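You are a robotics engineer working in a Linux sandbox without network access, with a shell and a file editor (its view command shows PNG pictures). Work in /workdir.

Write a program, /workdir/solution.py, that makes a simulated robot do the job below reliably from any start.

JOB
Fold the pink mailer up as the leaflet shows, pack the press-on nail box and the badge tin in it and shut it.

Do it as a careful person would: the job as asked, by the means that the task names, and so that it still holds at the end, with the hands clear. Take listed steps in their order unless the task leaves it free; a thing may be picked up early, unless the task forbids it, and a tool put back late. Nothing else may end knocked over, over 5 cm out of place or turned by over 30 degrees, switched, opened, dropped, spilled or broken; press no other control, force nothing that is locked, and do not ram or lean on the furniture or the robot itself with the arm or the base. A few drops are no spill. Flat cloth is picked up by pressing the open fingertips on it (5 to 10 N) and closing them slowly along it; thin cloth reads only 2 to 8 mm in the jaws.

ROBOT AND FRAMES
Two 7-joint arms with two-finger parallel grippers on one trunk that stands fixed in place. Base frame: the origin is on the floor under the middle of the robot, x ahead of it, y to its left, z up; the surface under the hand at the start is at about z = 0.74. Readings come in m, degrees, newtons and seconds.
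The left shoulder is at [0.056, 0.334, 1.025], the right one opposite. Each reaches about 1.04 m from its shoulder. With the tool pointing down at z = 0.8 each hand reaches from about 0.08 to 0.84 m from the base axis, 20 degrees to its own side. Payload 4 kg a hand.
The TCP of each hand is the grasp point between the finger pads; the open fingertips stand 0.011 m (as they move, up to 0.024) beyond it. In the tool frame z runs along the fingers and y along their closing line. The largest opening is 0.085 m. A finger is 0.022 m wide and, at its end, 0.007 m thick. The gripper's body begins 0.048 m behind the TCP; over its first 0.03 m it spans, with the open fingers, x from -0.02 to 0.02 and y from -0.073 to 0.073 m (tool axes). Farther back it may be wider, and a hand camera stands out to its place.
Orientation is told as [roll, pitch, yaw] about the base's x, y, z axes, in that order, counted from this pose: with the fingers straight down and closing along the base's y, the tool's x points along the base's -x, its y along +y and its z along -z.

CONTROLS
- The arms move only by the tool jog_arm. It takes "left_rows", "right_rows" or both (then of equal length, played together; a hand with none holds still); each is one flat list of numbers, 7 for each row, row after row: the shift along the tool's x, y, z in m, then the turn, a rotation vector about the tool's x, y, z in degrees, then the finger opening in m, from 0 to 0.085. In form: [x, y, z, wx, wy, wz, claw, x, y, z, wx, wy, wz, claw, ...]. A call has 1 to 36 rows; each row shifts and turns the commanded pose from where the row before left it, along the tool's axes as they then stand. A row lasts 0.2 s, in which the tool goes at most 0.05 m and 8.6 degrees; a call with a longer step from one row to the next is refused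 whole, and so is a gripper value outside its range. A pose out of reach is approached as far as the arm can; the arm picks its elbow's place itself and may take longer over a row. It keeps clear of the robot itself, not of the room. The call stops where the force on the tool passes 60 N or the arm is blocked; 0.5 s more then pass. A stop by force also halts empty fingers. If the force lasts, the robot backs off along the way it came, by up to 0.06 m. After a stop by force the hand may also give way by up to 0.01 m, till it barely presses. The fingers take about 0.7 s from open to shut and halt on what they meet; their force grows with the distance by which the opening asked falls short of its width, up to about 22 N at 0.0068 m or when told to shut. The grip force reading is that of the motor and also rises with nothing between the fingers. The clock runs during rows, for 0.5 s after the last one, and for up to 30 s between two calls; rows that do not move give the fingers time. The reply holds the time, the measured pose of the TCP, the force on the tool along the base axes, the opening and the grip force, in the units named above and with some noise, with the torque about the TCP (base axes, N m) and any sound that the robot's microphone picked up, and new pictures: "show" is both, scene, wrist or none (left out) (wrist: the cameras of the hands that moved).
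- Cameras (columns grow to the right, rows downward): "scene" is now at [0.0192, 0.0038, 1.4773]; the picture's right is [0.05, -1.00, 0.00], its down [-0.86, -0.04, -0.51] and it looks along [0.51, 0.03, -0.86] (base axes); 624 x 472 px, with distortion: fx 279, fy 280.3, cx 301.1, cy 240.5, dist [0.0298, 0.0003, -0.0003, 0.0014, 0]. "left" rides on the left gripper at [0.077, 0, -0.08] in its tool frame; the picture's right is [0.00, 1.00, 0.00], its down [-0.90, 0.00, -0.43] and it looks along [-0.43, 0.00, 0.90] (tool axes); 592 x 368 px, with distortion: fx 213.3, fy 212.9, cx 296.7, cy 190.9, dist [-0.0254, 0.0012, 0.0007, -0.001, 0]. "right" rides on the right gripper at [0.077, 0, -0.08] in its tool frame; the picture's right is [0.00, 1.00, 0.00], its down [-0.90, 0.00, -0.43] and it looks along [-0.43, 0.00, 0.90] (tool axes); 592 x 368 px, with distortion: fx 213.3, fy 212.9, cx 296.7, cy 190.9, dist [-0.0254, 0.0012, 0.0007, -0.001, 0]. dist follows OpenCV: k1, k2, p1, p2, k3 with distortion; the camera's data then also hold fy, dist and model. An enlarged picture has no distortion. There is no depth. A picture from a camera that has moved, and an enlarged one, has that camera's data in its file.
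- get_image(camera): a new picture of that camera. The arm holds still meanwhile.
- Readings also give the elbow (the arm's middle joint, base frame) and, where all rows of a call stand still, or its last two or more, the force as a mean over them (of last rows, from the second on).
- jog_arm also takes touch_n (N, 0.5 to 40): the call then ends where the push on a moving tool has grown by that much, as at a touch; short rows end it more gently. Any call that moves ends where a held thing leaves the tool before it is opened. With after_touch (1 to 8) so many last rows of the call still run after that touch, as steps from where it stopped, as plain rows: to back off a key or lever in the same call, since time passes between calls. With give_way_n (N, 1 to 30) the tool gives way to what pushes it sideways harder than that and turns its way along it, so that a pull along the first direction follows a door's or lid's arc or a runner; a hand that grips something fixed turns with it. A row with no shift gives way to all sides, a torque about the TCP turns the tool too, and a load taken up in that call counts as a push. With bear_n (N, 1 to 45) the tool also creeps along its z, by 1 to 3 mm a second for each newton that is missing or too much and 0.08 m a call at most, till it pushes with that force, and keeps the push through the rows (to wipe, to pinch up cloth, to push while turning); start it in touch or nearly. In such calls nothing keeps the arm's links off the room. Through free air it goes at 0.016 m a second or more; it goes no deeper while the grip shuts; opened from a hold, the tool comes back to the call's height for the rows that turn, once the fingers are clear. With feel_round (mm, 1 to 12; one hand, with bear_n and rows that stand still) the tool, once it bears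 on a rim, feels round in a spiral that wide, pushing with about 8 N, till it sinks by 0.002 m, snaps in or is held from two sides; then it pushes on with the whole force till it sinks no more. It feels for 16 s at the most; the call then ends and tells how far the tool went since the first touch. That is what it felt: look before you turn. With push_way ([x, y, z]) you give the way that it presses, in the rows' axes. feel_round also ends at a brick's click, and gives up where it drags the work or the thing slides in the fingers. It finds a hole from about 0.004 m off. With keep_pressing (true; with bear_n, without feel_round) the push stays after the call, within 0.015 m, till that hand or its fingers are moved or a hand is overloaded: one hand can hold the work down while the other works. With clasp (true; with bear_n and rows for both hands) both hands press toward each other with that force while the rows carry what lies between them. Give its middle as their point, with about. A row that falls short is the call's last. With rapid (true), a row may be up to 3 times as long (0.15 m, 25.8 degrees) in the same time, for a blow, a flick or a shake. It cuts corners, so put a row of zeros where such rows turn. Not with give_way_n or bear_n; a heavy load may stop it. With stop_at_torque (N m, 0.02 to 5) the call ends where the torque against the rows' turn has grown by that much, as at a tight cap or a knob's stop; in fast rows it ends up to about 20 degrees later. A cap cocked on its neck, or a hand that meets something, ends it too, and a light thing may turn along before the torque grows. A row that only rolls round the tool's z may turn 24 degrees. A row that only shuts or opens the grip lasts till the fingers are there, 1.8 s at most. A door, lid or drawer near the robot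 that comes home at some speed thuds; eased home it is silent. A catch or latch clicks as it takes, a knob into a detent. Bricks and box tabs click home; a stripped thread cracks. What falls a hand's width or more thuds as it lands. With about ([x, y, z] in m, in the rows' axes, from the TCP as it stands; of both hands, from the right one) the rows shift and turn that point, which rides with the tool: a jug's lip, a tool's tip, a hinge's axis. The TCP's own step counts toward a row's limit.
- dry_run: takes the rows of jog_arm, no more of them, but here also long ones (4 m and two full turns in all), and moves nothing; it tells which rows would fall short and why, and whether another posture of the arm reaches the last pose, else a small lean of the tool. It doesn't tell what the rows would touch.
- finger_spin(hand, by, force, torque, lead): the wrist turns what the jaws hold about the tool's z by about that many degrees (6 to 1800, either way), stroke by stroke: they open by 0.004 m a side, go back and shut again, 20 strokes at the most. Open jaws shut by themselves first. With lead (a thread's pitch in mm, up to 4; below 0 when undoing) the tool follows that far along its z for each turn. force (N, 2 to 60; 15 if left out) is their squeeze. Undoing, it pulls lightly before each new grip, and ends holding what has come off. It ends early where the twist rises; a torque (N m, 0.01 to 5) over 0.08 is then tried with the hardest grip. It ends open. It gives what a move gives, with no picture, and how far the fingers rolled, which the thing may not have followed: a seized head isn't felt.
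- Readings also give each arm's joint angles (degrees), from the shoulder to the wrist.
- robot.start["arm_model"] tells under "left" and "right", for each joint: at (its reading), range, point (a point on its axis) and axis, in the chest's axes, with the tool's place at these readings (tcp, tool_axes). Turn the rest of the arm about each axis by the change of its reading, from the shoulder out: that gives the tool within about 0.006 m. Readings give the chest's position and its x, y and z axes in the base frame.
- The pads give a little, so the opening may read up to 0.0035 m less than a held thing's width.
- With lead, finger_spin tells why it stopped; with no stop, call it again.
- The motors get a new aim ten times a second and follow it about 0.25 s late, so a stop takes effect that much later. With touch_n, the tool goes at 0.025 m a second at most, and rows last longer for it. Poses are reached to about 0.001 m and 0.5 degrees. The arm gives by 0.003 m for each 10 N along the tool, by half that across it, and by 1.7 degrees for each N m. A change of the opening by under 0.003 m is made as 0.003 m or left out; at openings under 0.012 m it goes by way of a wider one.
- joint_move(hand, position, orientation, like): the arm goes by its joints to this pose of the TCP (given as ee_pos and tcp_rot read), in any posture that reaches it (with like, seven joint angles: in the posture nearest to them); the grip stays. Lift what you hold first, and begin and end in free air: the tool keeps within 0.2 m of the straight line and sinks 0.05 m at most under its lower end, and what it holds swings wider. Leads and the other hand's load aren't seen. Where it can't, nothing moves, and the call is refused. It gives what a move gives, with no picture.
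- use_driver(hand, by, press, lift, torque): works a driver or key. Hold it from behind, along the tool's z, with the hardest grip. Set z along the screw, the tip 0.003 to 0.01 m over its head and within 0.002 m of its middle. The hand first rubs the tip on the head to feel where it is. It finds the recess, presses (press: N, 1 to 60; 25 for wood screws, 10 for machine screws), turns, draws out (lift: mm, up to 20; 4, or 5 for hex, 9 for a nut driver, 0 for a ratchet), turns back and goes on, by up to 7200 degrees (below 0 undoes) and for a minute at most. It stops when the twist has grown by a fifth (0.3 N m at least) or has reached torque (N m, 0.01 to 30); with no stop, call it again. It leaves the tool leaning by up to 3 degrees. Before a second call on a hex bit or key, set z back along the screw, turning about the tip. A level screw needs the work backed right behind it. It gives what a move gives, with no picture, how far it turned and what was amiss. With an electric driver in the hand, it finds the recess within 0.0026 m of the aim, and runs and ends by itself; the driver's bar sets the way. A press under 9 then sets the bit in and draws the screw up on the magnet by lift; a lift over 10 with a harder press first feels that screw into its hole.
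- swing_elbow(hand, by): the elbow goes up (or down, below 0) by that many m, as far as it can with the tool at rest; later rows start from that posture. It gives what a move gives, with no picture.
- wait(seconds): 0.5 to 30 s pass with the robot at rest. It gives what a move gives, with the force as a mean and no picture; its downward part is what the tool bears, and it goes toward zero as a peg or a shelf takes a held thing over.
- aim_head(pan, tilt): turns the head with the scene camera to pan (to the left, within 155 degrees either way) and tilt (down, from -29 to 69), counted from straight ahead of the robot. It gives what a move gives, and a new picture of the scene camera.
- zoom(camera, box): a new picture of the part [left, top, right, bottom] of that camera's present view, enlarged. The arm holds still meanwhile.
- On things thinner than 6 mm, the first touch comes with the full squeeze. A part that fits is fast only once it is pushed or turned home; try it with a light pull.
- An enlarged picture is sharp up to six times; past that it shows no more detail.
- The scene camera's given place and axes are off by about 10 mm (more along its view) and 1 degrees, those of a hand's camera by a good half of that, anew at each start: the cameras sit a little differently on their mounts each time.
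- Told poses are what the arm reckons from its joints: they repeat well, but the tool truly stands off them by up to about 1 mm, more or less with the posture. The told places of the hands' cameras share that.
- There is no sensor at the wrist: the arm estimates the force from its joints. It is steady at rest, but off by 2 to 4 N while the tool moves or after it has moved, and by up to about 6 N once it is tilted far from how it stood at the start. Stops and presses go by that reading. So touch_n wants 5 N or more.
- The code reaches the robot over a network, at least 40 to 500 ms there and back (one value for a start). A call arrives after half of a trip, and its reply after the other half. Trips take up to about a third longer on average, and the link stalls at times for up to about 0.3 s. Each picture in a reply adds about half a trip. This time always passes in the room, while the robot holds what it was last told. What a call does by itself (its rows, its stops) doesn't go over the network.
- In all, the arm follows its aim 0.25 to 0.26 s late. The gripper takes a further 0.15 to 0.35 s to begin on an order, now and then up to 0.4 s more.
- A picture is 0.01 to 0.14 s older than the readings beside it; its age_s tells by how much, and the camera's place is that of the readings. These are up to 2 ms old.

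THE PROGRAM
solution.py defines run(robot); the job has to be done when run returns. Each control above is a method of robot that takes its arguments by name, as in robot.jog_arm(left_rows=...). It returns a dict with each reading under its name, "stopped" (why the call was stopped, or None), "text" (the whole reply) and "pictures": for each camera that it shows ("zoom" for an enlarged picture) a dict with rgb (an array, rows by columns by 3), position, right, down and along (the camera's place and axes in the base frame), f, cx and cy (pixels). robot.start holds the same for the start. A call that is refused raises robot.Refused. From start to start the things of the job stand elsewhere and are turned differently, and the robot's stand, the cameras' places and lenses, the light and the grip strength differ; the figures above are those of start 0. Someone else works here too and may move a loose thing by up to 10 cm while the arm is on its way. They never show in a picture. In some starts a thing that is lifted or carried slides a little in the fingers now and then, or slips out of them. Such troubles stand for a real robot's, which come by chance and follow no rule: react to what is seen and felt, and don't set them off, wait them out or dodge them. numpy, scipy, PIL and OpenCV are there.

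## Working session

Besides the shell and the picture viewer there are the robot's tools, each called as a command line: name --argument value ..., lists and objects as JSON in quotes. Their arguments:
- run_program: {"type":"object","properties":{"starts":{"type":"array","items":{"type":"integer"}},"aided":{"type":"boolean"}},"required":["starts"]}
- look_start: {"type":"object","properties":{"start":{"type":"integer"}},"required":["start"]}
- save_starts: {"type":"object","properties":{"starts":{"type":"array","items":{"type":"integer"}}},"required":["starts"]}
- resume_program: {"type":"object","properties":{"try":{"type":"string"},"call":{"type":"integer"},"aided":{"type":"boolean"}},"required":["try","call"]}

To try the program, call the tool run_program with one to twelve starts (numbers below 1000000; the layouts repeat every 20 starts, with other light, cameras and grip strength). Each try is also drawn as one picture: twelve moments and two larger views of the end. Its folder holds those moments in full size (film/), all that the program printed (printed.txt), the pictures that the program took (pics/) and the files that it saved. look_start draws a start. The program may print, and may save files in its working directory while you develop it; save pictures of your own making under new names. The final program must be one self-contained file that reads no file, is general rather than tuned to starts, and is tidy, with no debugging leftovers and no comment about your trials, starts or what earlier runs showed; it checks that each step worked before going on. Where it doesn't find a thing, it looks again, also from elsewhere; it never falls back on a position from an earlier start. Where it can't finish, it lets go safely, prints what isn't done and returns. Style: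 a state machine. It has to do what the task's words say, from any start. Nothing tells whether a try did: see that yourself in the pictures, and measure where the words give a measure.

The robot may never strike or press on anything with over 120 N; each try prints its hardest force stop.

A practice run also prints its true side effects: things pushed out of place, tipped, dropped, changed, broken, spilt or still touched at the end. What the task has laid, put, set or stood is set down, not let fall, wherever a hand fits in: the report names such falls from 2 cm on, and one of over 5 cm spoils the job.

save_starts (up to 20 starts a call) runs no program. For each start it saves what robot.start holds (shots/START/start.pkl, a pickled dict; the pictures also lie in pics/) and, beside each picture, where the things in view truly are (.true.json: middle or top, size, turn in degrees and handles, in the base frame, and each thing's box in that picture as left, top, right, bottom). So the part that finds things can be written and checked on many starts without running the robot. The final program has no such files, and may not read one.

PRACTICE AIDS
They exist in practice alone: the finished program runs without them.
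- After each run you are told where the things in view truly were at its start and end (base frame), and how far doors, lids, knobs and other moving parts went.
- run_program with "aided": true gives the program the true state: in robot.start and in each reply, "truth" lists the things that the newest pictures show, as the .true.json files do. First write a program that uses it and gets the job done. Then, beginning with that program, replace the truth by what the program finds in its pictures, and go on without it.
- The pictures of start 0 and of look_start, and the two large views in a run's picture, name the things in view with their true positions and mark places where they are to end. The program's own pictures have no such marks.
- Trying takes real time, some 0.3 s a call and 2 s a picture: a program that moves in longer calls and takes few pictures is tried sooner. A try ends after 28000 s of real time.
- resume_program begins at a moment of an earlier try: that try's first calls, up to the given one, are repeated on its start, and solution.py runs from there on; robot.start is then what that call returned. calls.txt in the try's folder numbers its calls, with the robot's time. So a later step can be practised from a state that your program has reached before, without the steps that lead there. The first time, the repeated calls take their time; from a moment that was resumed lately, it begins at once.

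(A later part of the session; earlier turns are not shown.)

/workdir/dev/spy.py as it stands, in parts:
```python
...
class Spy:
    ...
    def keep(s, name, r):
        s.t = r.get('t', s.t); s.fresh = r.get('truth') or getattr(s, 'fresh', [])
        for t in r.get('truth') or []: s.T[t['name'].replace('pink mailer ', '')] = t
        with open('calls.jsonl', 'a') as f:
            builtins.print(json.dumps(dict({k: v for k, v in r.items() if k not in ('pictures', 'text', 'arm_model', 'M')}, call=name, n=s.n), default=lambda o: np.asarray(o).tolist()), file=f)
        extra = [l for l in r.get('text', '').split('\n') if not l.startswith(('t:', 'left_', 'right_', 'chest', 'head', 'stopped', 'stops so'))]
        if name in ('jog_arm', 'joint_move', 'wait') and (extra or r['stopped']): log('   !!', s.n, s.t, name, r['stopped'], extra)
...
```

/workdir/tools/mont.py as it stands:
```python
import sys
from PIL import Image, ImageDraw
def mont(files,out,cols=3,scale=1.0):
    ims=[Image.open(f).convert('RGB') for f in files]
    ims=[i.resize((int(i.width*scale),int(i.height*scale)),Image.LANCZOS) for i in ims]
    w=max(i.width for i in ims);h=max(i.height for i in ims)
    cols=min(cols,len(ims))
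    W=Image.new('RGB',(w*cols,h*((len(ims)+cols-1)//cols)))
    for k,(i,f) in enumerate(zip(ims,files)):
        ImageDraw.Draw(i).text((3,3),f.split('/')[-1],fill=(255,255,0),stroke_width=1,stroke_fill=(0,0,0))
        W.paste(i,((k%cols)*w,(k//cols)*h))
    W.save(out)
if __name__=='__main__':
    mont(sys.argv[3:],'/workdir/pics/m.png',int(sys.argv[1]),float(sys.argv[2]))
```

run_program --starts '[3,5,7,9,10,48,15,1]' --aided true

```text
start 3: the program ran to its end; ended at 68 s after 33 calls; force stops 0; side effects: none; picture: runs/030_start3/film.png
truly, at the start (base frame, m): pink mailer middle [0.544, 0.036, 0.741], turned 106.0 degrees; press-on nail box middle [0.493, 0.433, 0.749], turned -27.0 degrees; pink mailer inside top [0.54, 0.035, 0.743], turned 106.0 degrees; badge tin middle [0.504, -0.224, 0.749], turned -86.0 degrees; pink mailer right inner wall middle [0.491, 0.215, 0.741], turned to -0.0 degrees (shut 90.0, open 0.0); pink mailer right wall top middle [0.5, 0.185, 0.741], turned to -0.0 degrees (shut 90.0, open 0.0); pink mailer left back ear middle [0.5, -0.094, 0.741], turned to 0.0 degrees (shut 90.0, open 0.0); pink mailer left wall top middle [0.588, -0.112, 0.741], turned to -0.0 degrees (shut 90.0, open 0.0); pink mailer left outer wall middle [0.578, -0.081, 0.741], turned to -0.0 degrees (shut 90.0, open 0.0); pink mailer left inner wall middle [0.596, -0.142, 0.741], turned to -0.0 degrees (shut 90.0, open 0.0); pink mailer right outer wall middle [0.509, 0.154, 0.741], turned to -0.0 degrees (shut 90.0, open 0.0); pink mailer left lid wing middle [0.42, -0.108, 0.741], turned to 0.0 degrees (shut 90.0, open 0.0); pink mailer right front ear middle [0.588, 0.167, 0.741], turned to -0.0 degrees (shut 90.0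, open 0.0); pink mailer right back ear middle [0.436, 0.122, 0.741], turned to 0.0 degrees (shut 90.0, open 0.0); pink mailer left front ear middle [0.651, -0.049, 0.741], turned to -0.0 degrees (shut 90.0, open 0.0); pink mailer back wall middle [0.466, 0.014, 0.741], turned to -0.0 degrees (shut 90.0, open 0.0)
truly, at the end (base frame, m): pink mailer middle [0.544, 0.036, 0.741], turned 106.0 degrees; press-on nail box middle [0.493, 0.433, 0.749], turned -27.0 degrees; pink mailer inside top [0.54, 0.035, 0.743], turned 106.0 degrees; badge tin middle [0.504, -0.224, 0.749], turned -86.0 degrees; pink mailer right inner wall middle [0.491, 0.215, 0.741], turned to -0.0 degrees (shut 90.0, open 0.0); pink mailer right wall top middle [0.5, 0.185, 0.741], turned to -0.0 degrees (shut 90.0, open 0.0); pink mailer right outer wall middle [0.509, 0.154, 0.741], turned to -0.0 degrees (shut 90.0, open 0.0); pink mailer right back ear middle [0.436, 0.122, 0.741], turned to 0.0 degrees (shut 90.0, open 0.0); pink mailer left lid wing middle [0.42, -0.108, 0.741], turned to 0.0 degrees (shut 90.0, open 0.0); pink mailer right front ear middle [0.588, 0.167, 0.741], turned to -0.0 degrees (shut 90.0, open 0.0); pink mailer right lid wing middle [0.361, 0.09, 0.741], turned to 0.0 degrees (shut 90.0, open 0.0); pink mailer left back ear middle [0.5, -0.094, 0.741], turned to 0.0 degrees (shut 90.0, open 0.0); pink mailer left inner wall middle [0.596, -0.142, 0.741], turned to -0.0 degrees (shut 90.0, open 0.0)
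truly, parts that move: pink mailer right inner wall turns from 90 (shut) to 0 (open) degrees: -0 at the start, -0 to -0 on the way, -0 at the end; pink mailer right wall top turns from 90 (shut) to 0 (open) degrees: -0 at the start, -0 to -0 on the way, -0 at the end; pink mailer left back ear turns from 90 (shut) to 0 (open) degrees: 0 at the start, 0 to 0 on the way, 0 at the end; pink mailer left wall top turns from 90 (shut) to 0 (open) degrees: -0 at the start, -0 to -0 on the way, -0 at the end; pink mailer left outer wall turns from 90 (shut) to 0 (open) degrees: -0 at the start, -0 to -0 on the way, -0 at the end; pink mailer left inner wall turns from 90 (shut) to 0 (open) degrees: -0 at the start, -0 to -0 on the way, -0 at the end; pink mailer right outer wall turns from 90 (shut) to 0 (open) degrees: -0 at the start, -0 to -0 on the way, -0 at the end; pink mailer left lid wing turns from 90 (shut) to 0 (open) degrees: 0 at the start, 0 to 0 on the way, 0 at the end

start 5: the program ran to its end; ended at 57 s after 33 calls; force stops 0; side effects: none; picture: runs/030_start5/film.png
truly, at the start (base frame, m): pink mailer middle [0.51, 0.091, 0.741], turned -51.0 degrees; press-on nail box middle [0.605, 0.385, 0.749], turned -176.0 degrees; pink mailer inside top [0.514, 0.094, 0.743], turned -51.0 degrees; badge tin middle [0.529, -0.21, 0.749], turned -109.0 degrees; pink mailer right front ear middle [0.52, -0.046, 0.741], turned to -0.0 degrees (shut 90.0, open 0.0); pink mailer right wall top middle [0.608, -0.029, 0.741], turned to -0.0 degrees (shut 90.0, open 0.0); pink mailer right inner wall middle [0.628, -0.053, 0.741], turned to -0.0 degrees (shut 90.0, open 0.0); pink mailer right outer wall middle [0.588, -0.004, 0.741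], turned to -0.0 degrees (shut 90.0, open 0.0); pink mailer front wall middle [0.448, 0.04, 0.741], turned to 0.0 degrees (shut 90.0, open 0.0); pink mailer right back ear middle [0.643, 0.054, 0.741], turned to 0.0 degrees (shut 90.0, open 0.0); pink mailer left inner wall middle [0.393, 0.236, 0.741], turned to -0.0 degrees (shut 90.0, open 0.0); pink mailer left back ear middle [0.501, 0.228, 0.741], turned to 0.0 degrees (shut 90.0, open 0.0); pink mailer left wall top middle [0.413, 0.211, 0.741], turned to -0.0 degrees (shut 90.0, open 0.0); pink mailer left outer wall middle [0.433, 0.186, 0.741], turned to -0.0 degrees (shut 90.0, open 0.0); pink mailer left lid wing middle [0.569, 0.272, 0.741], turned to 0.0 degrees (shut 90.0, open 0.0); pink mailer back wall middle [0.573, 0.142, 0.741], turned to -0.0 degrees (shut 90.0, open 0.0)
truly, at the end (base frame, m): pink mailer middle [0.51, 0.091, 0.741], turned -51.0 degrees; press-on nail box middle [0.605, 0.385, 0.749], turned -176.0 degrees; pink mailer inside top [0.514, 0.094, 0.743], turned -51.0 degrees; badge tin middle [0.529, -0.21, 0.749], turned -109.0 degrees; pink mailer left inner wall middle [0.393, 0.236, 0.741], turned to -0.0 degrees (shut 90.0, open 0.0); pink mailer left wall top middle [0.413, 0.211, 0.741], turned to -0.0 degrees (shut 90.0, open 0.0); pink mailer left back ear middle [0.501, 0.228, 0.741], turned to 0.0 degrees (shut 90.0, open 0.0); pink mailer left lid wing middle [0.569, 0.272, 0.741], turned to 0.0 degrees (shut 90.0, open 0.0); pink mailer left outer wall middle [0.433, 0.186, 0.741], turned to -0.0 degrees (shut 90.0, open 0.0); pink mailer left front ear middle [0.378, 0.128, 0.741], turned to -0.0 degrees (shut 90.0, open 0.0); pink mailer back wall middle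 [0.573, 0.142, 0.741], turned to -0.0 degrees (shut 90.0, open 0.0); pink mailer lid middle [0.634, 0.192, 0.741], turned to -0.0 degrees (shut 90.0, open 0.0); pink mailer tuck flap middle [0.692, 0.239, 0.741], turned to -0.0 degrees (shut 90.0, open 0.0)
truly, parts that move: pink mailer right front ear turns from 90 (shut) to 0 (open) degrees: -0 at the start, -0 to -0 on the way, -0 at the end; pink mailer right wall top turns from 90 (shut) to 0 (open) degrees: -0 at the start, -0 to -0 on the way, -0 at the end; pink mailer right inner wall turns from 90 (shut) to 0 (open) degrees: -0 at the start, -0 to -0 on the way, -0 at the end; pink mailer right outer wall turns from 90 (shut) to 0 (open) degrees: -0 at the start, -0 to -0 on the way, -0 at the end; pink mailer front wall turns from 90 (shut) to 0 (open) degrees: 0 at the start, 0 to 0 on the way, 0 at the end; pink mailer right back ear turns from 90 (shut) to 0 (open) degrees: 0 at the start, 0 to 0 on the way, 0 at the end; pink mailer left inner wall turns from 90 (shut) to 0 (open) degrees: -0 at the start, -0 to -0 on the way, -0 at the end; pink mailer left back ear turns from 90 (shut) to 0 (open) degrees: 0 at the start, 0 to 0 on the way, 0 at the end

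start 7: the program ran to its end; ended at 62 s after 33 calls; force stops 0; side effects: none; picture: runs/030_start7/film.png
truly, at the start (base frame, m): pink mailer middle [0.473, 0.16, 0.741], turned -94.0 degrees; press-on nail box middle [0.531, 0.457, 0.749], turned -81.0 degrees; pink mailer inside top [0.477, 0.159, 0.743], turned -94.0 degrees; badge tin middle [0.572, -0.171, 0.749], turned -69.0 degrees; pink mailer right inner wall middle [0.46, -0.026, 0.741], turned to -0.0 degrees (shut 90.0, open 0.0); pink mailer right front ear middle [0.386, 0.054, 0.741], turned to -0.0 degrees (shut 90.0, open 0.0); pink mailer left inner wall middle [0.487, 0.346, 0.741], turned to -0.0 degrees (shut 90.0, open 0.0); pink mailer right wall top middle [0.462, 0.005, 0.741], turned to -0.0 degrees (shut 90.0, open 0.0); pink mailer left front ear middle [0.403, 0.278, 0.741], turned to -0.0 degrees (shut 90.0, open 0.0); pink mailer left wall top middle [0.485, 0.314, 0.741], turned to -0.0 degrees (shut 90.0, open 0.0); pink mailer left outer wall middle [0.483, 0.282, 0.741], turned to -0.0 degrees (shut 90.0, open 0.0); pink mailer right outer wall middle [0.464, 0.038, 0.741], turned to -0.0 degrees (shut 90.0, open 0.0); pink mailer left back ear middle [0.561, 0.266, 0.741], turned to 0.0 degrees (shut 90.0, open 0.0); pink mailer right back ear middle [0.544, 0.042, 0.741], turned to 0.0 degrees (shut 90.0, open 0.0); pink mailer front wall middle [0.393, 0.166, 0.741], turned to 0.0 degrees (shut 90.0, open 0.0); pink mailer back wall middle [0.554, 0.154, 0.741], turned to -0.0 degrees (shut 90.0, open 0.0)
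truly, at the end (base frame, m): pink mailer middle [0.473, 0.16, 0.741], turned -94.0 degrees; press-on nail box middle [0.531, 0.457, 0.749], turned -81.0 degrees; pink mailer inside top [0.477, 0.159, 0.743], turned -94.0 degrees; badge tin middle [0.572, -0.171, 0.749], turned -69.0 degrees; pink mailer left inner wall middle [0.487, 0.346, 0.741], turned to -0.0 degrees (shut 90.0, open 0.0); pink mailer left front ear middle [0.403, 0.278, 0.741], turned to -0.0 degrees (shut 90.0, open 0.0); pink mailer left wall top middle [0.485, 0.314, 0.741], turned to -0.0 degrees (shut 90.0, open 0.0); pink mailer left outer wall middle [0.483, 0.282, 0.741], turned to -0.0 degrees (shut 90.0, open 0.0); pink mailer left back ear middle [0.561, 0.266, 0.741], turned to 0.0 degrees (shut 90.0, open 0.0); pink mailer front wall middle [0.393, 0.166, 0.741], turned to 0.0 degrees (shut 90.0, open 0.0); pink mailer left lid wing middle [0.64, 0.251, 0.741], turned to 0.0 degrees (shut 90.0, open 0.0); pink mailer back wall middle [0.554, 0.154, 0.741], turned to -0.0 degrees (shut 90.0, open 0.0); pink mailer right front ear middle [0.386, 0.054, 0.741], turned to -0.0 degrees (shut 90.0, open 0.0); pink mailer lid middle [0.632, 0.148, 0.741], turned to -0.0 degrees (shut 90.0, open 0.0)
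truly, parts that move: pink mailer right inner wall turns from 90 (shut) to 0 (open) degrees: -0 at the start, -0 to -0 on the way, -0 at the end; pink mailer right front ear turns from 90 (shut) to 0 (open) degrees: -0 at the start, -0 to -0 on the way, -0 at the end; pink mailer left inner wall turns from 90 (shut) to 0 (open) degrees: -0 at the start, -0 to -0 on the way, -0 at the end; pink mailer right wall top turns from 90 (shut) to 0 (open) degrees: -0 at the start, -0 to -0 on the way, -0 at the end; pink mailer left front ear turns from 90 (shut) to 0 (open) degrees: -0 at the start, -0 to -0 on the way, -0 at the end; pink mailer left wall top turns from 90 (shut) to 0 (open) degrees: -0 at the start, -0 to -0 on the way, -0 at the end; pink mailer left outer wall turns from 90 (shut) to 0 (open) degrees: -0 at the start, -0 to -0 on the way, -0 at the end; pink mailer right outer wall turns from 90 (shut) to 0 (open) degrees: -0 at the start, -0 to -0 on the way, -0 at the end

start 9: the program ran to its end; ended at 64 s after 33 calls; force stops 0; side effects: none; picture: runs/030_start9/film.png
truly, at the start (base frame, m): pink mailer middle [0.48, 0.105, 0.742], turned 35.0 degrees; press-on nail box middle [0.455, 0.484, 0.749], turned 141.0 degrees; pink mailer inside top [0.478, 0.108, 0.743], turned 35.0 degrees; badge tin middle [0.478, -0.195, 0.749], turned -109.0 degrees; pink mailer right lid wing middle [0.474, 0.295, 0.742], turned to -0.0 degrees (shut 90.0, open 0.0); pink mailer right back ear middle [0.528, 0.234, 0.742], turned to -0.0 degrees (shut 90.0, open 0.0); pink mailer tuck flap middle [0.347, 0.298, 0.741], turned to 0.0 degrees (shut 90.0, open 0.0); pink mailer lid middle [0.389, 0.236, 0.742], turned to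 0.0 degrees (shut 90.0, open 0.0); pink mailer left front ear middle [0.433, -0.024, 0.742], turned to -0.0 degrees (shut 90.0, open 0.0); pink mailer back wall middle [0.434, 0.171, 0.742], turned to -0.0 degrees (shut 90.0, open 0.0); pink mailer right wall top middle [0.607, 0.193, 0.742], turned to 0.0 degrees (shut 90.0, open 0.0); pink mailer right inner wall middle [0.633, 0.211, 0.742], turned to 0.0 degrees (shut 90.0, open 0.0); pink mailer right outer wall middle [0.581, 0.174, 0.742], turned to -0.0 degrees (shut 90.0, open 0.0); pink mailer left wall top middle [0.353, 0.017, 0.742], turned to 0.0 degrees (shut 90.0, open 0.0); pink mailer left outer wall middle [0.38, 0.035, 0.742], turned to -0.0 degrees (shut 90.0, open 0.0); pink mailer left inner wall middle [0.327, -0.001, 0.742], turned to 0.0 degrees (shut 90.0, open 0.0)
truly, at the end (base frame, m): pink mailer middle [0.48, 0.105, 0.742], turned 35.0 degrees; press-on nail box middle [0.455, 0.484, 0.749], turned 141.0 degrees; pink mailer inside top [0.478, 0.108, 0.743], turned 35.0 degrees; badge tin middle [0.478, -0.195, 0.749], turned -109.0 degrees; pink mailer tuck flap middle [0.347, 0.298, 0.741], turned to 0.0 degrees (shut 90.0, open 0.0); pink mailer right lid wing middle [0.474, 0.295, 0.742], turned to -0.0 degrees (shut 90.0, open 0.0); pink mailer lid middle [0.389, 0.236, 0.742], turned to 0.0 degrees (shut 90.0, open 0.0); pink mailer right back ear middle [0.528, 0.234, 0.742], turned to -0.0 degrees (shut 90.0, open 0.0); pink mailer left lid wing middle [0.304, 0.177, 0.742], turned to 0.0 degrees (shut 90.0, open 0.0); pink mailer back wall middle [0.434, 0.171, 0.742], turned to -0.0 degrees (shut 90.0, open 0.0); pink mailer left back ear middle [0.343, 0.106, 0.742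], turned to 0.0 degrees (shut 90.0, open 0.0); pink mailer right outer wall middle [0.581, 0.174, 0.742], turned to -0.0 degrees (shut 90.0, open 0.0); pink mailer right wall top middle [0.607, 0.193, 0.742], turned to 0.0 degrees (shut 90.0, open 0.0); pink mailer right inner wall middle [0.633, 0.211, 0.742], turned to 0.0 degrees (shut 90.0, open 0.0)
truly, parts that move: pink mailer right lid wing turns from 90 (shut) to 0 (open) degrees: -0 at the start, -0 to -0 on the way, -0 at the end; pink mailer right back ear turns from 90 (shut) to 0 (open) degrees: -0 at the start, -0 to -0 on the way, -0 at the end; pink mailer tuck flap turns from 90 (shut) to 0 (open) degrees: 0 at the start, 0 to 0 on the way, 0 at the end; pink mailer lid turns from 90 (shut) to 0 (open) degrees: 0 at the start, 0 to 0 on the way, 0 at the end; pink mailer left front ear turns from 90 (shut) to 0 (open) degrees: -0 at the start, -0 to -0 on the way, -0 at the end; pink mailer back wall turns from 90 (shut) to 0 (open) degrees: -0 at the start, -0 to -0 on the way, -0 at the end; pink mailer right wall top turns from 90 (shut) to 0 (open) degrees: 0 at the start, 0 to 0 on the way, 0 at the end; pink mailer right inner wall turns from 90 (shut) to 0 (open) degrees: 0 at the start, 0 to 0 on the way, 0 at the end

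start 10: the program ran to its end; ended at 58 s after 33 calls; force stops 0; side effects: none; picture: runs/030_start10/film.png
truly, at the start (base frame, m): pink mailer middle [0.43, 0.021, 0.741], turned -99.0 degrees; press-on nail box middle [0.508, 0.314, 0.749], turned -87.0 degrees; pink mailer inside top [0.434, 0.02, 0.743], turned -99.0 degrees; badge tin middle [0.512, -0.272, 0.749], turned -86.0 degrees; pink mailer left inner wall middle [0.46, 0.205, 0.741], turned to -0.0 degrees (shut 90.0, open 0.0); pink mailer left wall top middle [0.455, 0.174, 0.741], turned to -0.0 degrees (shut 90.0, open 0.0); pink mailer left outer wall middle [0.449, 0.142, 0.741], turned to -0.0 degrees (shut 90.0, open 0.0); pink mailer left back ear middle [0.526, 0.119, 0.741], turned to 0.0 degrees (shut 90.0, open 0.0); pink mailer left front ear middle [0.37, 0.144, 0.741], turned to -0.0 degrees (shut 90.0, open 0.0); pink mailer left lid wing middle [0.604, 0.097, 0.741], turned to 0.0 degrees (shut 90.0, open 0.0); pink mailer right inner wall middle [0.4, -0.163, 0.741], turned to -0.0 degrees (shut 90.0, open 0.0); pink mailer right back ear middle [0.49, -0.103, 0.741], turned to 0.0 degrees (shut 90.0, open 0.0); pink mailer right wall top middle [0.405, -0.132, 0.741], turned to -0.0 degrees (shut 90.0, open 0.0); pink mailer right lid wing middle [0.571, -0.107, 0.741], turned to 0.0 degrees (shut 90.0, open 0.0); pink mailer right outer wall middle [0.41, -0.1, 0.741], turned to -0.0 degrees (shut 90.0, open 0.0); pink mailer back wall middle [0.51, 0.008, 0.741], turned to -0.0 degrees (shut 90.0, open 0.0)
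truly, at the end (base frame, m): pink mailer middle [0.43, 0.021, 0.741], turned -99.0 degrees; press-on nail box middle [0.508, 0.314, 0.749], turned -87.0 degrees; pink mailer inside top [0.434, 0.02, 0.743], turned -99.0 degrees; badge tin middle [0.512, -0.272, 0.749], turned -86.0 degrees; pink mailer left inner wall middle [0.46, 0.205, 0.741], turned to -0.0 degrees (shut 90.0, open 0.0); pink mailer left wall top middle [0.455, 0.174, 0.741], turned to -0.0 degrees (shut 90.0, open 0.0); pink mailer right inner wall middle [0.4, -0.163, 0.741], turned to -0.0 degrees (shut 90.0, open 0.0); pink mailer left front ear middle [0.37, 0.144, 0.741], turned to -0.0 degrees (shut 90.0, open 0.0); pink mailer left outer wall middle [0.449, 0.142, 0.741], turned to -0.0 degrees (shut 90.0, open 0.0); pink mailer right wall top middle [0.405, -0.132, 0.741], turned to -0.0 degrees (shut 90.0, open 0.0); pink mailer right outer wall middle [0.41, -0.1, 0.741], turned to -0.0 degrees (shut 90.0, open 0.0); pink mailer left back ear middle [0.526, 0.119, 0.741], turned to 0.0 degrees (shut 90.0, open 0.0); pink mailer right back ear middle [0.49, -0.103, 0.741], turned to 0.0 degrees (shut 90.0, open 0.0); pink mailer right front ear middle [0.334, -0.078, 0.741], turned to -0.0 degrees (shut 90.0, open 0.0); pink mailer right lid wing middle [0.571, -0.107, 0.741], turned to 0.0 degrees (shut 90.0, open 0.0)
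truly, parts that move: pink mailer left inner wall turns from 90 (shut) to 0 (open) degrees: -0 at the start, -0 to -0 on the way, -0 at the end; pink mailer left wall top turns from 90 (shut) to 0 (open) degrees: -0 at the start, -0 to -0 on the way, -0 at the end; pink mailer left outer wall turns from 90 (shut) to 0 (open) degrees: -0 at the start, -0 to -0 on the way, -0 at the end; pink mailer left back ear turns from 90 (shut) to 0 (open) degrees: 0 at the start, 0 to 0 on the way, 0 at the end; pink mailer left front ear turns from 90 (shut) to 0 (open) degrees: -0 at the start, -0 to -0 on the way, -0 at the end; pink mailer left lid wing turns from 90 (shut) to 0 (open) degrees: 0 at the start, 0 to 0 on the way, 0 at the end; pink mailer right inner wall turns from 90 (shut) to 0 (open) degrees: -0 at the start, -0 to -0 on the way, -0 at the end; pink mailer right back ear turns from 90 (shut) to 0 (open) degrees: 0 at the start, 0 to 0 on the way, 0 at the end

start 48: the program ran to its end; ended at 59 s after 33 calls; force stops 0; side effects: none; picture: runs/030_start48/film.png
truly, at the start (base frame, m): pink mailer middle [0.43, 0.044, 0.741], turned -79.0 degrees; press-on nail box middle [0.503, 0.353, 0.749], turned 23.0 degrees; pink mailer inside top [0.434, 0.045, 0.743], turned -79.0 degrees; badge tin middle [0.524, -0.273, 0.749], turned -112.0 degrees; pink mailer right inner wall middle [0.465, -0.139, 0.741], turned to -0.0 degrees (shut 90.0, open 0.0); pink mailer right wall top middle [0.459, -0.108, 0.741], turned to -0.0 degrees (shut 90.0, open 0.0); pink mailer right outer wall middle [0.453, -0.077, 0.741], turned to -0.0 degrees (shut 90.0, open 0.0); pink mailer left inner wall middle [0.396, 0.227, 0.741],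 turned to -0.0 degrees (shut 90.0, open 0.0); pink mailer left back ear middle [0.488, 0.169, 0.741], turned to 0.0 degrees (shut 90.0, open 0.0); pink mailer left wall top middle [0.402, 0.196, 0.741], turned to -0.0 degrees (shut 90.0, open 0.0); pink mailer right back ear middle [0.529, -0.052, 0.741], turned to 0.0 degrees (shut 90.0, open 0.0); pink mailer left outer wall middle [0.408, 0.164, 0.741], turned to -0.0 degrees (shut 90.0, open 0.0); pink mailer left lid wing middle [0.569, 0.175, 0.741], turned to 0.0 degrees (shut 90.0, open 0.0); pink mailer right front ear middle [0.373, -0.081, 0.741], turned to -0.0 degrees (shut 90.0, open 0.0); pink mailer right lid wing middle [0.606, -0.028, 0.741], turned to 0.0 degrees (shut 90.0, open 0.0); pink mailer left front ear middle [0.332, 0.14, 0.741], turned to -0.0 degrees (shut 90.0, open 0.0)
truly, at the end (base frame, m): pink mailer middle [0.43, 0.044, 0.741], turned -79.0 degrees; press-on nail box middle [0.503, 0.353, 0.749], turned 23.0 degrees; pink mailer inside top [0.434, 0.045, 0.743], turned -79.0 degrees; badge tin middle [0.524, -0.273, 0.749], turned -112.0 degrees; pink mailer left inner wall middle [0.396, 0.227, 0.741], turned to -0.0 degrees (shut 90.0, open 0.0); pink mailer left wall top middle [0.402, 0.196, 0.741], turned to -0.0 degrees (shut 90.0, open 0.0); pink mailer left outer wall middle [0.408, 0.164, 0.741], turned to -0.0 degrees (shut 90.0, open 0.0); pink mailer left back ear middle [0.488, 0.169, 0.741], turned to 0.0 degrees (shut 90.0, open 0.0); pink mailer left front ear middle [0.332, 0.14, 0.741], turned to -0.0 degrees (shut 90.0, open 0.0); pink mailer right inner wall middle [0.465, -0.139, 0.741], turned to -0.0 degrees (shut 90.0, open 0.0); pink mailer left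 lid wing middle [0.569, 0.175, 0.741], turned to 0.0 degrees (shut 90.0, open 0.0); pink mailer right wall top middle [0.459, -0.108, 0.741], turned to -0.0 degrees (shut 90.0, open 0.0); pink mailer right front ear middle [0.373, -0.081, 0.741], turned to -0.0 degrees (shut 90.0, open 0.0); pink mailer right outer wall middle [0.453, -0.077, 0.741], turned to -0.0 degrees (shut 90.0, open 0.0)
truly, parts that move: pink mailer right inner wall turns from 90 (shut) to 0 (open) degrees: -0 at the start, -0 to -0 on the way, -0 at the end; pink mailer right wall top turns from 90 (shut) to 0 (open) degrees: -0 at the start, -0 to -0 on the way, -0 at the end; pink mailer right outer wall turns from 90 (shut) to 0 (open) degrees: -0 at the start, -0 to -0 on the way, -0 at the end; pink mailer left inner wall turns from 90 (shut) to 0 (open) degrees: -0 at the start, -0 to -0 on the way, -0 at the end; pink mailer left back ear turns from 90 (shut) to 0 (open) degrees: 0 at the start, 0 to 0 on the way, 0 at the end; pink mailer left wall top turns from 90 (shut) to 0 (open) degrees: -0 at the start, -0 to -0 on the way, -0 at the end; pink mailer right back ear turns from 90 (shut) to 0 (open) degrees: 0 at the start, 0 to 0 on the way, 0 at the end; pink mailer left outer wall turns from 90 (shut) to 0 (open) degrees: -0 at the start, -0 to -0 on the way, -0 at the end

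start 15: the program ran to its end; ended at 58 s after 33 calls; force stops 0; side effects: none; picture: runs/030_start15/film.png
truly, at the start (base frame, m): pink mailer middle [0.475, 0.032, 0.741], turned -80.0 degrees; press-on nail box middle [0.577, 0.316, 0.749], turned -125.0 degrees; pink mailer inside top [0.479, 0.033, 0.743], turned -80.0 degrees; badge tin middle [0.549, -0.309, 0.749], turned -94.0 degrees; pink mailer left inner wall middle [0.442, 0.215, 0.741], turned to -0.0 degrees (shut 90.0, open 0.0); pink mailer left wall top middle [0.448, 0.185, 0.741], turned to -0.0 degrees (shut 90.0, open 0.0); pink mailer left back ear middle [0.533, 0.157, 0.741], turned to 0.0 degrees (shut 90.0, open 0.0); pink mailer left outer wall middle [0.453, 0.153, 0.741], turned to -0.0 degrees (shut 90.0, open 0.0); pink mailer right inner wall middle [0.508, -0.151, 0.741], turned to -0.0 degrees (shut 90.0, open 0.0); pink mailer right wall top middle [0.503, -0.12, 0.741], turned to -0.0 degrees (shut 90.0, open 0.0); pink mailer left lid wing middle [0.614, 0.162, 0.741], turned to 0.0 degrees (shut 90.0, open 0.0); pink mailer right outer wall middle [0.497, -0.088, 0.741], turned to -0.0 degrees (shut 90.0, open 0.0); pink mailer left front ear middle [0.377, 0.129, 0.741], turned to -0.0 degrees (shut 90.0, open 0.0); pink mailer right back ear middle [0.573, -0.064, 0.741], turned to 0.0 degrees (shut 90.0, open 0.0); pink mailer right front ear middle [0.418, -0.093, 0.741], turned to -0.0 degrees (shut 90.0, open 0.0); pink mailer back wall middle [0.555, 0.047, 0.741], turned to -0.0 degrees (shut 90.0, open 0.0)
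truly, at the end (base frame, m): pink mailer middle [0.475, 0.032, 0.741], turned -80.0 degrees; press-on nail box middle [0.577, 0.316, 0.749], turned -125.0 degrees; pink mailer inside top [0.479, 0.033, 0.743], turned -80.0 degrees; badge tin middle [0.549, -0.309, 0.749], turned -94.0 degrees; pink mailer left inner wall middle [0.442, 0.215, 0.741], turned to -0.0 degrees (shut 90.0, open 0.0); pink mailer left wall top middle [0.448, 0.185, 0.741], turned to -0.0 degrees (shut 90.0, open 0.0); pink mailer left outer wall middle [0.453, 0.153, 0.741], turned to -0.0 degrees (shut 90.0, open 0.0); pink mailer left front ear middle [0.377, 0.129, 0.741], turned to -0.0 degrees (shut 90.0, open 0.0); pink mailer right inner wall middle [0.508, -0.151, 0.741], turned to -0.0 degrees (shut 90.0, open 0.0); pink mailer left back ear middle [0.533, 0.157, 0.741], turned to 0.0 degrees (shut 90.0, open 0.0); pink mailer right wall top middle [0.503, -0.12, 0.741], turned to -0.0 degrees (shut 90.0, open 0.0); pink mailer right front ear middle [0.418, -0.093, 0.741], turned to -0.0 degrees (shut 90.0, open 0.0); pink mailer left lid wing middle [0.614, 0.162, 0.741], turned to 0.0 degrees (shut 90.0, open 0.0); pink mailer right outer wall middle [0.497, -0.088, 0.741], turned to -0.0 degrees (shut 90.0, open 0.0)
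truly, parts that move: pink mailer left inner wall turns from 90 (shut) to 0 (open) degrees: -0 at the start, -0 to -0 on the way, -0 at the end; pink mailer left wall top turns from 90 (shut) to 0 (open) degrees: -0 at the start, -0 to -0 on the way, -0 at the end; pink mailer left back ear turns from 90 (shut) to 0 (open) degrees: 0 at the start, 0 to 0 on the way, 0 at the end; pink mailer left outer wall turns from 90 (shut) to 0 (open) degrees: -0 at the start, -0 to -0 on the way, -0 at the end; pink mailer right inner wall turns from 90 (shut) to 0 (open) degrees: -0 at the start, -0 to -0 on the way, -0 at the end; pink mailer right wall top turns from 90 (shut) to 0 (open) degrees: -0 at the start, -0 to -0 on the way, -0 at the end; pink mailer left lid wing turns from 90 (shut) to 0 (open) degrees: 0 at the start, 0 to 0 on the way, 0 at the end; pink mailer right outer wall turns from 90 (shut) to 0 (open) degrees: -0 at the start, -0 to -0 on the way, -0 at the end

start 1: the program ran to its end; ended at 60 s after 33 calls; force stops 0; side effects: none; picture: runs/030_start1/film.png
truly, at the start (base frame, m): pink mailer middle [0.39, -0.058, 0.741], turned -79.0 degrees; press-on nail box middle [0.489, 0.329, 0.749], turned -100.0 degrees; pink mailer inside top [0.393, -0.057, 0.743], turned -79.0 degrees; badge tin middle [0.468, -0.342, 0.749], turned -52.0 degrees; pink mailer right back ear middle [0.488, -0.154, 0.741], turned to 0.0 degrees (shut 90.0, open 0.0); pink mailer right inner wall middle [0.424, -0.241, 0.741], turned to -0.0 degrees (shut 90.0, open 0.0); pink mailer right wall top middle [0.418, -0.21, 0.741], turned to -0.0 degrees (shut 90.0, open 0.0); pink mailer right outer wall middle [0.412, -0.179, 0.741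], turned to -0.0 degrees (shut 90.0, open 0.0); pink mailer right lid wing middle [0.566, -0.13, 0.741], turned to 0.0 degrees (shut 90.0, open 0.0); pink mailer left lid wing middle [0.527, 0.073, 0.741], turned to 0.0 degrees (shut 90.0, open 0.0); pink mailer left back ear middle [0.446, 0.067, 0.741], turned to 0.0 degrees (shut 90.0, open 0.0); pink mailer right front ear middle [0.333, -0.183, 0.741], turned to -0.0 degrees (shut 90.0, open 0.0); pink mailer back wall middle [0.469, -0.043, 0.741], turned to -0.0 degrees (shut 90.0, open 0.0); pink mailer left inner wall middle [0.355, 0.125, 0.741], turned to -0.0 degrees (shut 90.0, open 0.0); pink mailer left wall top middle [0.361, 0.094, 0.741], turned to -0.0 degrees (shut 90.0, open 0.0); pink mailer lid middle [0.546, -0.028, 0.741], turned to -0.0 degrees (shut 90.0, open 0.0)
truly, at the end (base frame, m): pink mailer middle [0.39, -0.058, 0.741], turned -79.0 degrees; press-on nail box middle [0.489, 0.329, 0.749], turned -100.0 degrees; pink mailer inside top [0.393, -0.057, 0.743], turned -79.0 degrees; badge tin middle [0.468, -0.342, 0.749], turned -52.0 degrees; pink mailer right inner wall middle [0.424, -0.241, 0.741], turned to -0.0 degrees (shut 90.0, open 0.0); pink mailer right wall top middle [0.418, -0.21, 0.741], turned to -0.0 degrees (shut 90.0, open 0.0); pink mailer right front ear middle [0.333, -0.183, 0.741], turned to -0.0 degrees (shut 90.0, open 0.0); pink mailer right outer wall middle [0.412, -0.179, 0.741], turned to -0.0 degrees (shut 90.0, open 0.0); pink mailer right back ear middle [0.488, -0.154, 0.741], turned to 0.0 degrees (shut 90.0, open 0.0); pink mailer left inner wall middle [0.355, 0.125, 0.741], turned to -0.0 degrees (shut 90.0, open 0.0); pink mailer left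 wall top middle [0.361, 0.094, 0.741], turned to -0.0 degrees (shut 90.0, open 0.0); pink mailer right lid wing middle [0.566, -0.13, 0.741], turned to 0.0 degrees (shut 90.0, open 0.0); pink mailer front wall middle [0.311, -0.073, 0.741], turned to 0.0 degrees (shut 90.0, open 0.0); pink mailer left outer wall middle [0.367, 0.062, 0.741], turned to -0.0 degrees (shut 90.0, open 0.0); pink mailer left back ear middle [0.446, 0.067, 0.741], turned to 0.0 degrees (shut 90.0, open 0.0)
truly, parts that move: pink mailer right back ear turns from 90 (shut) to 0 (open) degrees: 0 at the start, 0 to 0 on the way, 0 at the end; pink mailer right inner wall turns from 90 (shut) to 0 (open) degrees: -0 at the start, -0 to -0 on the way, -0 at the end; pink mailer right wall top turns from 90 (shut) to 0 (open) degrees: -0 at the start, -0 to -0 on the way, -0 at the end; pink mailer right outer wall turns from 90 (shut) to 0 (open) degrees: -0 at the start, -0 to -0 on the way, -0 at the end; pink mailer right lid wing turns from 90 (shut) to 0 (open) degrees: 0 at the start, 0 to 0 on the way, 0 at the end; pink mailer left lid wing turns from 90 (shut) to 0 (open) degrees: 0 at the start, 0 to 0 on the way, 0 at the end; pink mailer left back ear turns from 90 (shut) to 0 (open) degrees: 0 at the start, 0 to 0 on the way, 0 at the end; pink mailer right front ear turns from 90 (shut) to 0 (open) degrees: -0 at the start, -0 to -0 on the way, -0 at the end
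```

```bash
cd /workdir; for k in 7 9 48 3; do echo == $k; grep -v '^lag' runs/030_start$k/log.txt | sed 's/array//g' | cut -c1-200; done; ls runs/030_start3/pics | grep png | tr '\n' ' '; cat runs/030_start3/pics/*left.json | tail -c 420
```

```text
== 7
start 0.0 [[116.9, -38.5, 77.3, 96.5, 37.5, 92.7, 139.1], [35.0, 16.2, -9.5, 85.3, 2.7, 78.7, 135.4]] [([ 39.4, -74.4,  70.8]), ([ -6.5, 373.7,  62.1])]
   !! 1 4.2 jog_arm None ["left joints allow a turn about the tool's z of: [60.0, -360.0]", "right joints allow a turn about the tool's z of: [360.0, -60.0]"]
home 19.2 [[-75.1, 35.3, -92.2, 107.4, 36.2, 77.4, 63.2], [-75.4, 35.4, -92.4, 107.4, 36.3, 77.3, 63.2]] [([-0.5, -0.5, -0.4]), ([-0.3, -0.1, -0.1])]
   !! 4 20.2 jog_arm None ["left joints allow a turn about the tool's z of: [150.0, -270.0]", "right joints allow a turn about the tool's z of: [270.0, -150.0]"]
again 20.2 [[-75.6, 35.1, -92.5, 107.6, 36.3, 77.0, 63.3], [-75.1, 35.3, -92.1, 107.3, 36.2, 77.3, 63.2]] [([0. , 0. , 0.2]), ([ 0.5,  0.3, -0.4])]
   !! 8 24.3 jog_arm None ["left joints allow a turn about the tool's z of: [160.0, -310.0]"]
   !! 11 28.6 jog_arm None ["left joints allow a turn about the tool's z of: [230.0, -240.0]"]
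   !! 14 34.1 jog_arm None ["left joints allow a turn about the tool's z of: [90.0, -360.0]"]
   !! 17 38.4 jog_arm None ["left joints allow a turn about the tool's z of: [120.0, -330.0]"]
   !! 20 41.4 jog_arm None ["left joints allow a turn about the tool's z of: [150.0, -270.0]"]
back 41.4 [[-75.7, 34.1, -91.7, 107.6, 35.4, 76.3, 64.2], [-75.8, 35.3, -92.6, 107.7, 36.3, 76.8, 63.3]] [([ 0.2, -0.7,  1. ]), ([ 0.3,  0.3, -0.2])]
   !! 21 45.3 jog_arm None ["right joints allow a turn about the tool's z of: [250.0, -160.0]"]
   !! 24 49.7 jog_arm None ["right joints allow a turn about the tool's z of: [320.0, -90.0]"]
   !! 27 55.1 jog_arm None ["right joints allow a turn about the tool's z of: [180.0, -230.0]"]
   !! 30 58.9 jog_arm None ["right joints allow a turn about the tool's z of: [290.0, -150.0]"]
   !! 33 62.5 jog_arm None ["right joints allow a turn about the tool's z of: [270.0, -150.0]"]
back 62.5 [[-75.5, 34.2, -91.5, 107.4, 35.4, 76.5, 64.3], [-75.8, 32.9, -90.1, 107.6, 34.2, 75.2, 65.8]] [([ 0.8, -0.6,  1.1]), ([ 0.3,  0.1, -0.3])]
== 9
start 0.0 [[29.6, 24.9, 57.1, 92.3, -21.5, 74.6, -149.1], [9.0, 21.2, -30.2, 79.4, 10.5, 82.1, 141.0]] [([105. , -22.5,  13.1]), ([ 66.6, 309. ,  70.9])]
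   !! 1 2.8 jog_arm None ["left joints allow a turn about the tool's z of: [330.0, -90.0]", "right joints allow a turn about the tool's z of: [360.0, -60.0]"]
home 20.8 [[-75.3, 35.2, -92.0, 107.3, 36.0, 77.2, 63.7], [-75.5, 35.3, -92.4, 107.6, 36.4, 77.1, 63.2]] [([0.4, 0.2, 0.5]), ([ 0.1, -0.3, -0.1])]
   !! 4 21.8 jog_arm None ["left joints allow a turn about the tool's z of: [150.0, -270.0]", "right joints allow a turn about the tool's z of: [270.0, -150.0]"]
again 21.8 [[-75.9, 34.7, -92.3, 107.9, 36.0, 76.5, 63.2], [-75.5, 35.1, -92.4, 107.6, 36.2, 77.1, 63.2]] [([-1. , -0.2, -0.5]), ([-0.1,  0.8,  0.4])]
   !! 8 26.1 jog_arm None ["left joints allow a turn about the tool's z of: [170.0, -310.0]"]
   !! 11 29.7 jog_arm None ["left joints allow a turn about the tool's z of: [240.0, -240.0]"]
   !! 14 36.0 jog_arm None ["left joints allow a turn about the tool's z of: [100.0, -360.0]"]
   !! 17 39.7 jog_arm None ["left joints allow a turn about the tool's z of: [130.0, -350.0]"]
   !! 20 42.7 jog_arm None ["left joints allow a turn about the tool's z of: [150.0, -270.0]"]
back 42.7 [[-76.0, 34.1, -91.8, 107.8, 35.4, 76.1, 64.2], [-75.5, 35.1, -92.4, 107.5, 36.2, 77.1, 63.2]] [([-0.9, -0.8,  0.4]), ([-0.1,  0.5,  0.3])]
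   !! 21 46.5 jog_arm None ["right joints allow a turn about the tool's z of: [260.0, -170.0]"]
   !! 24 50.9 jog_arm None ["right joints allow a turn about the tool's z of: [330.0, -100.0]"]
   !! 27 56.4 jog_arm None ["right joints allow a turn about the tool's z of: [190.0, -240.0]"]
   !! 30 60.1 jog_arm None ["right joints allow a turn about the tool's z of: [310.0, -160.0]"]
   !! 33 63.5 jog_arm None ["right joints allow a turn about the tool's z of: [270.0, -150.0]"]
back 63.5 [[-75.8, 34.2, -91.6, 107.7, 35.4, 76.2, 64.2], [-76.1, 32.9, -90.2, 107.6, 34.0, 75.3, 66.1]] [([-0.4, -0.5, -0. ]), ([-0.8,  0.3,  0.1])]
== 48
start 0.0 [[138.7, -47.1, 82.4, 90.5, 46.9, 95.1, 125.5], [-16.0, 31.2, -52.9, 82.1, 24.9, 79.0, 142.4]] [([  94.8, -154.1,   43.2]), ([123.8, 216.8,  24.1])]
   !! 1 2.0 jog_arm None ["left joints allow a turn about the tool's z of: [60.0, -360.0]", "right joints allow a turn about the tool's z of: [360.0, -60.0]"]
home 17.0 [[-75.4, 35.4, -92.4, 107.4, 36.3, 77.3, 63.5], [-75.4, 35.2, -92.2, 107.5, 36.2, 77.0, 63.5]] [([ 0.2, -0.1,  0.3]), ([ 0. ,  0. , -0.5])]
   !! 4 18.0 jog_arm None ["left joints allow a turn about the tool's z of: [150.0, -270.0]", "right joints allow a turn about the tool's z of: [270.0, -150.0]"]
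again 18.0 [[-75.6, 35.2, -92.3, 107.6, 36.1, 77.0, 63.1], [-75.4, 35.0, -92.0, 107.4, 36.0, 77.0, 63.4]] [([-0.7, -0.2, -0.5]), ([-0.1,  0.2,  0.1])]
   !! 8 22.7 jog_arm None ["left joints allow a turn about the tool's z of: [170.0, -300.0]"]
   !! 11 27.0 jog_arm None ["left joints allow a turn about the tool's z of: [240.0, -230.0]"]
   !! 14 32.6 jog_arm None ["left joints allow a turn about the tool's z of: [100.0, -360.0]"]
   !! 17 36.2 jog_arm None ["left joints allow a turn about the tool's z of: [140.0, -330.0]"]
   !! 20 39.0 jog_arm None ["left joints allow a turn about the tool's z of: [150.0, -270.0]"]
back 39.0 [[-75.6, 33.8, -91.1, 107.8, 35.4, 75.9, 64.4], [-75.5, 35.0, -92.1, 107.4, 35.9, 77.1, 63.4]] [([-0.2,  0.2, -0.6]), ([-0.2,  0.2,  0.5])]
   !! 21 42.3 jog_arm None ["right joints allow a turn about the tool's z of: [280.0, -170.0]"]
   !! 24 46.6 jog_arm None ["right joints allow a turn about the tool's z of: [350.0, -100.0]"]
   !! 27 52.0 jog_arm None ["right joints allow a turn about the tool's z of: [210.0, -240.0]"]
   !! 30 55.8 jog_arm None ["right joints allow a turn about the tool's z of: [310.0, -150.0]"]
   !! 33 58.7 jog_arm None ["right joints allow a turn about the tool's z of: [270.0, -150.0]"]
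back 58.7 [[-75.3, 33.8, -90.9, 107.4, 35.2, 76.4, 64.5], [-76.6, 30.8, -88.8, 107.8, 32.2, 73.8, 68.1]] [([0. , 0. , 0.1]), ([-1.1,  1.2,  1.1])]
== 3
start 0.0 [[-15.3, 24.5, -40.7, 87.6, 16.3, 73.9, 152.6], [1.7, 34.0, -39.3, 72.5, 20.9, 80.5, 140.7]] [([ 109. , -183.4,   18.8]), ([148., 293.,  21.])]
   !! 1 2.9 jog_arm None ["left joints allow a turn about the tool's z of: [60.0, -360.0]", "right joints allow a turn about the tool's z of: [360.0, -60.0]"]
home 16.2 [[-75.4, 35.3, -92.3, 107.3, 36.2, 77.3, 63.5], [-75.3, 35.1, -92.1, 107.5, 36.2, 77.0, 63.6]] [([0.1, 0.2, 0.3]), ([-0.2,  0.1, -0.2])]
   !! 4 17.5 jog_arm None ["left joints allow a turn about the tool's z of: [150.0, -270.0]", "right joints allow a turn about the tool's z of: [270.0, -150.0]"]
again 17.5 [[-75.3, 35.3, -92.1, 107.4, 36.1, 77.2, 63.5], [-75.3, 34.9, -91.9, 107.4, 36.0, 77.0, 63.4]] [([ 0.2, -0.5, -0.3]), ([-0.1,  0.1,  0.1])]
   !! 8 23.1 jog_arm None ["left joints allow a turn about the tool's z of: [160.0, -290.0]"]
   !! 11 27.7 jog_arm None ["left joints allow a turn about the tool's z of: [230.0, -220.0]"]
   !! 14 34.1 jog_arm None ["left joints allow a turn about the tool's z of: [90.0, -360.0]"]
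   !! 17 38.7 jog_arm None ["left joints allow a turn about the tool's z of: [130.0, -340.0]"]
   !! 20 42.5 jog_arm None ["left joints allow a turn about the tool's z of: [150.0, -270.0]"]
back 42.5 [[-76.0, 33.0, -90.7, 107.9, 34.6, 75.2, 65.2], [-75.3, 34.9, -91.9, 107.4, 35.9, 77.0, 63.4]] [([-0.4, -0.4, -0.3]), ([0. , 0.3, 0.5])]
   !! 21 46.1 jog_arm None ["right joints allow a turn about the tool's z of: [280.0, -160.0]"]
   !! 24 50.7 jog_arm None ["right joints allow a turn about the tool's z of: [350.0, -90.0]"]
   !! 27 57.9 jog_arm None ["right joints allow a turn about the tool's z of: [210.0, -230.0]"]
   !! 30 62.5 jog_arm None ["right joints allow a turn about the tool's z of: [310.0, -160.0]"]
   !! 33 67.5 jog_arm None ["right joints allow a turn about the tool's z of: [270.0, -150.0]"]
back 67.5 [[-75.7, 33.1, -90.4, 107.6, 34.5, 75.6, 65.3], [-75.6, 33.3, -90.3, 107.3, 34.4, 75.7, 65.3]] [([-0.4, -0.4, -0.2]), ([0.6, 0.2, 0.5])]
000_left.png 000_right.png 000_scene.png 007_scene.png 008_zoom.png 009_zoom.png 013_left.png 016_left.png 020_left.png 024_left.png 029_right.png 033_right.png 037_right.png 041_right.png 2, -0.9014], "f": 213.3, "cx": 296.7, "cy": 190.9, "fy": 212.9, "dist": [-0.0254, 0.0012, 0.0007, -0.001, 0], "model": "radial", "age_s": 0.093}{"position": [0.4932, 0.3574, 0.9019], "right": [-1.0, -0.0048, 0.0004], "down": [-0.0041, 0.9016, 0.4324], "along": [-0.0024, 0.4324, -0.9016], "f": 213.3, "cx": 296.7, "cy": 190.9, "fy": 212.9, "dist": [-0.0254, 0.0012, 0.0007, -0.001, 0], "model": "radial", "age_s": 0.077}
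```

```bash
cd /workdir; sed -i "s/'stopped', 'stops so'/'stopped', 'stops so', 'left joints', 'right joints'/" dev/spy.py; python tools/mont.py 4 0.7 runs/030_start3/pics/{008_zoom,016_left,024_left,041_right}.png runs/030_start9/pics/{008_zoom,013_left,024_left,041_right}.png runs/030_start5/pics/{008_zoom,037_right,024_left,041_right}.png
```

```text
Traceback (most recent call last):
  File "/workdir/tools/mont.py", line 14, in <module>
    mont(sys.argv[3:],'/workdir/pics/m.png',int(sys.argv[1]),float(sys.argv[2]))
    ~~~~^^^^^^^^^^^^^^^^^^^^^^^^^^^^^^^^^^^^^^^^^^^^^^^^^^^^^^^^^^^^^^^^^^^^^^^^
  File "/workdir/tools/mont.py", line 4, in mont
    ims=[Image.open(f).convert('RGB') for f in files]
         ~~~~~~~~~~^^^
FileNotFoundError: [Errno 2] No such file or directory: 'runs/030_start9/pics/013_left.png'
```

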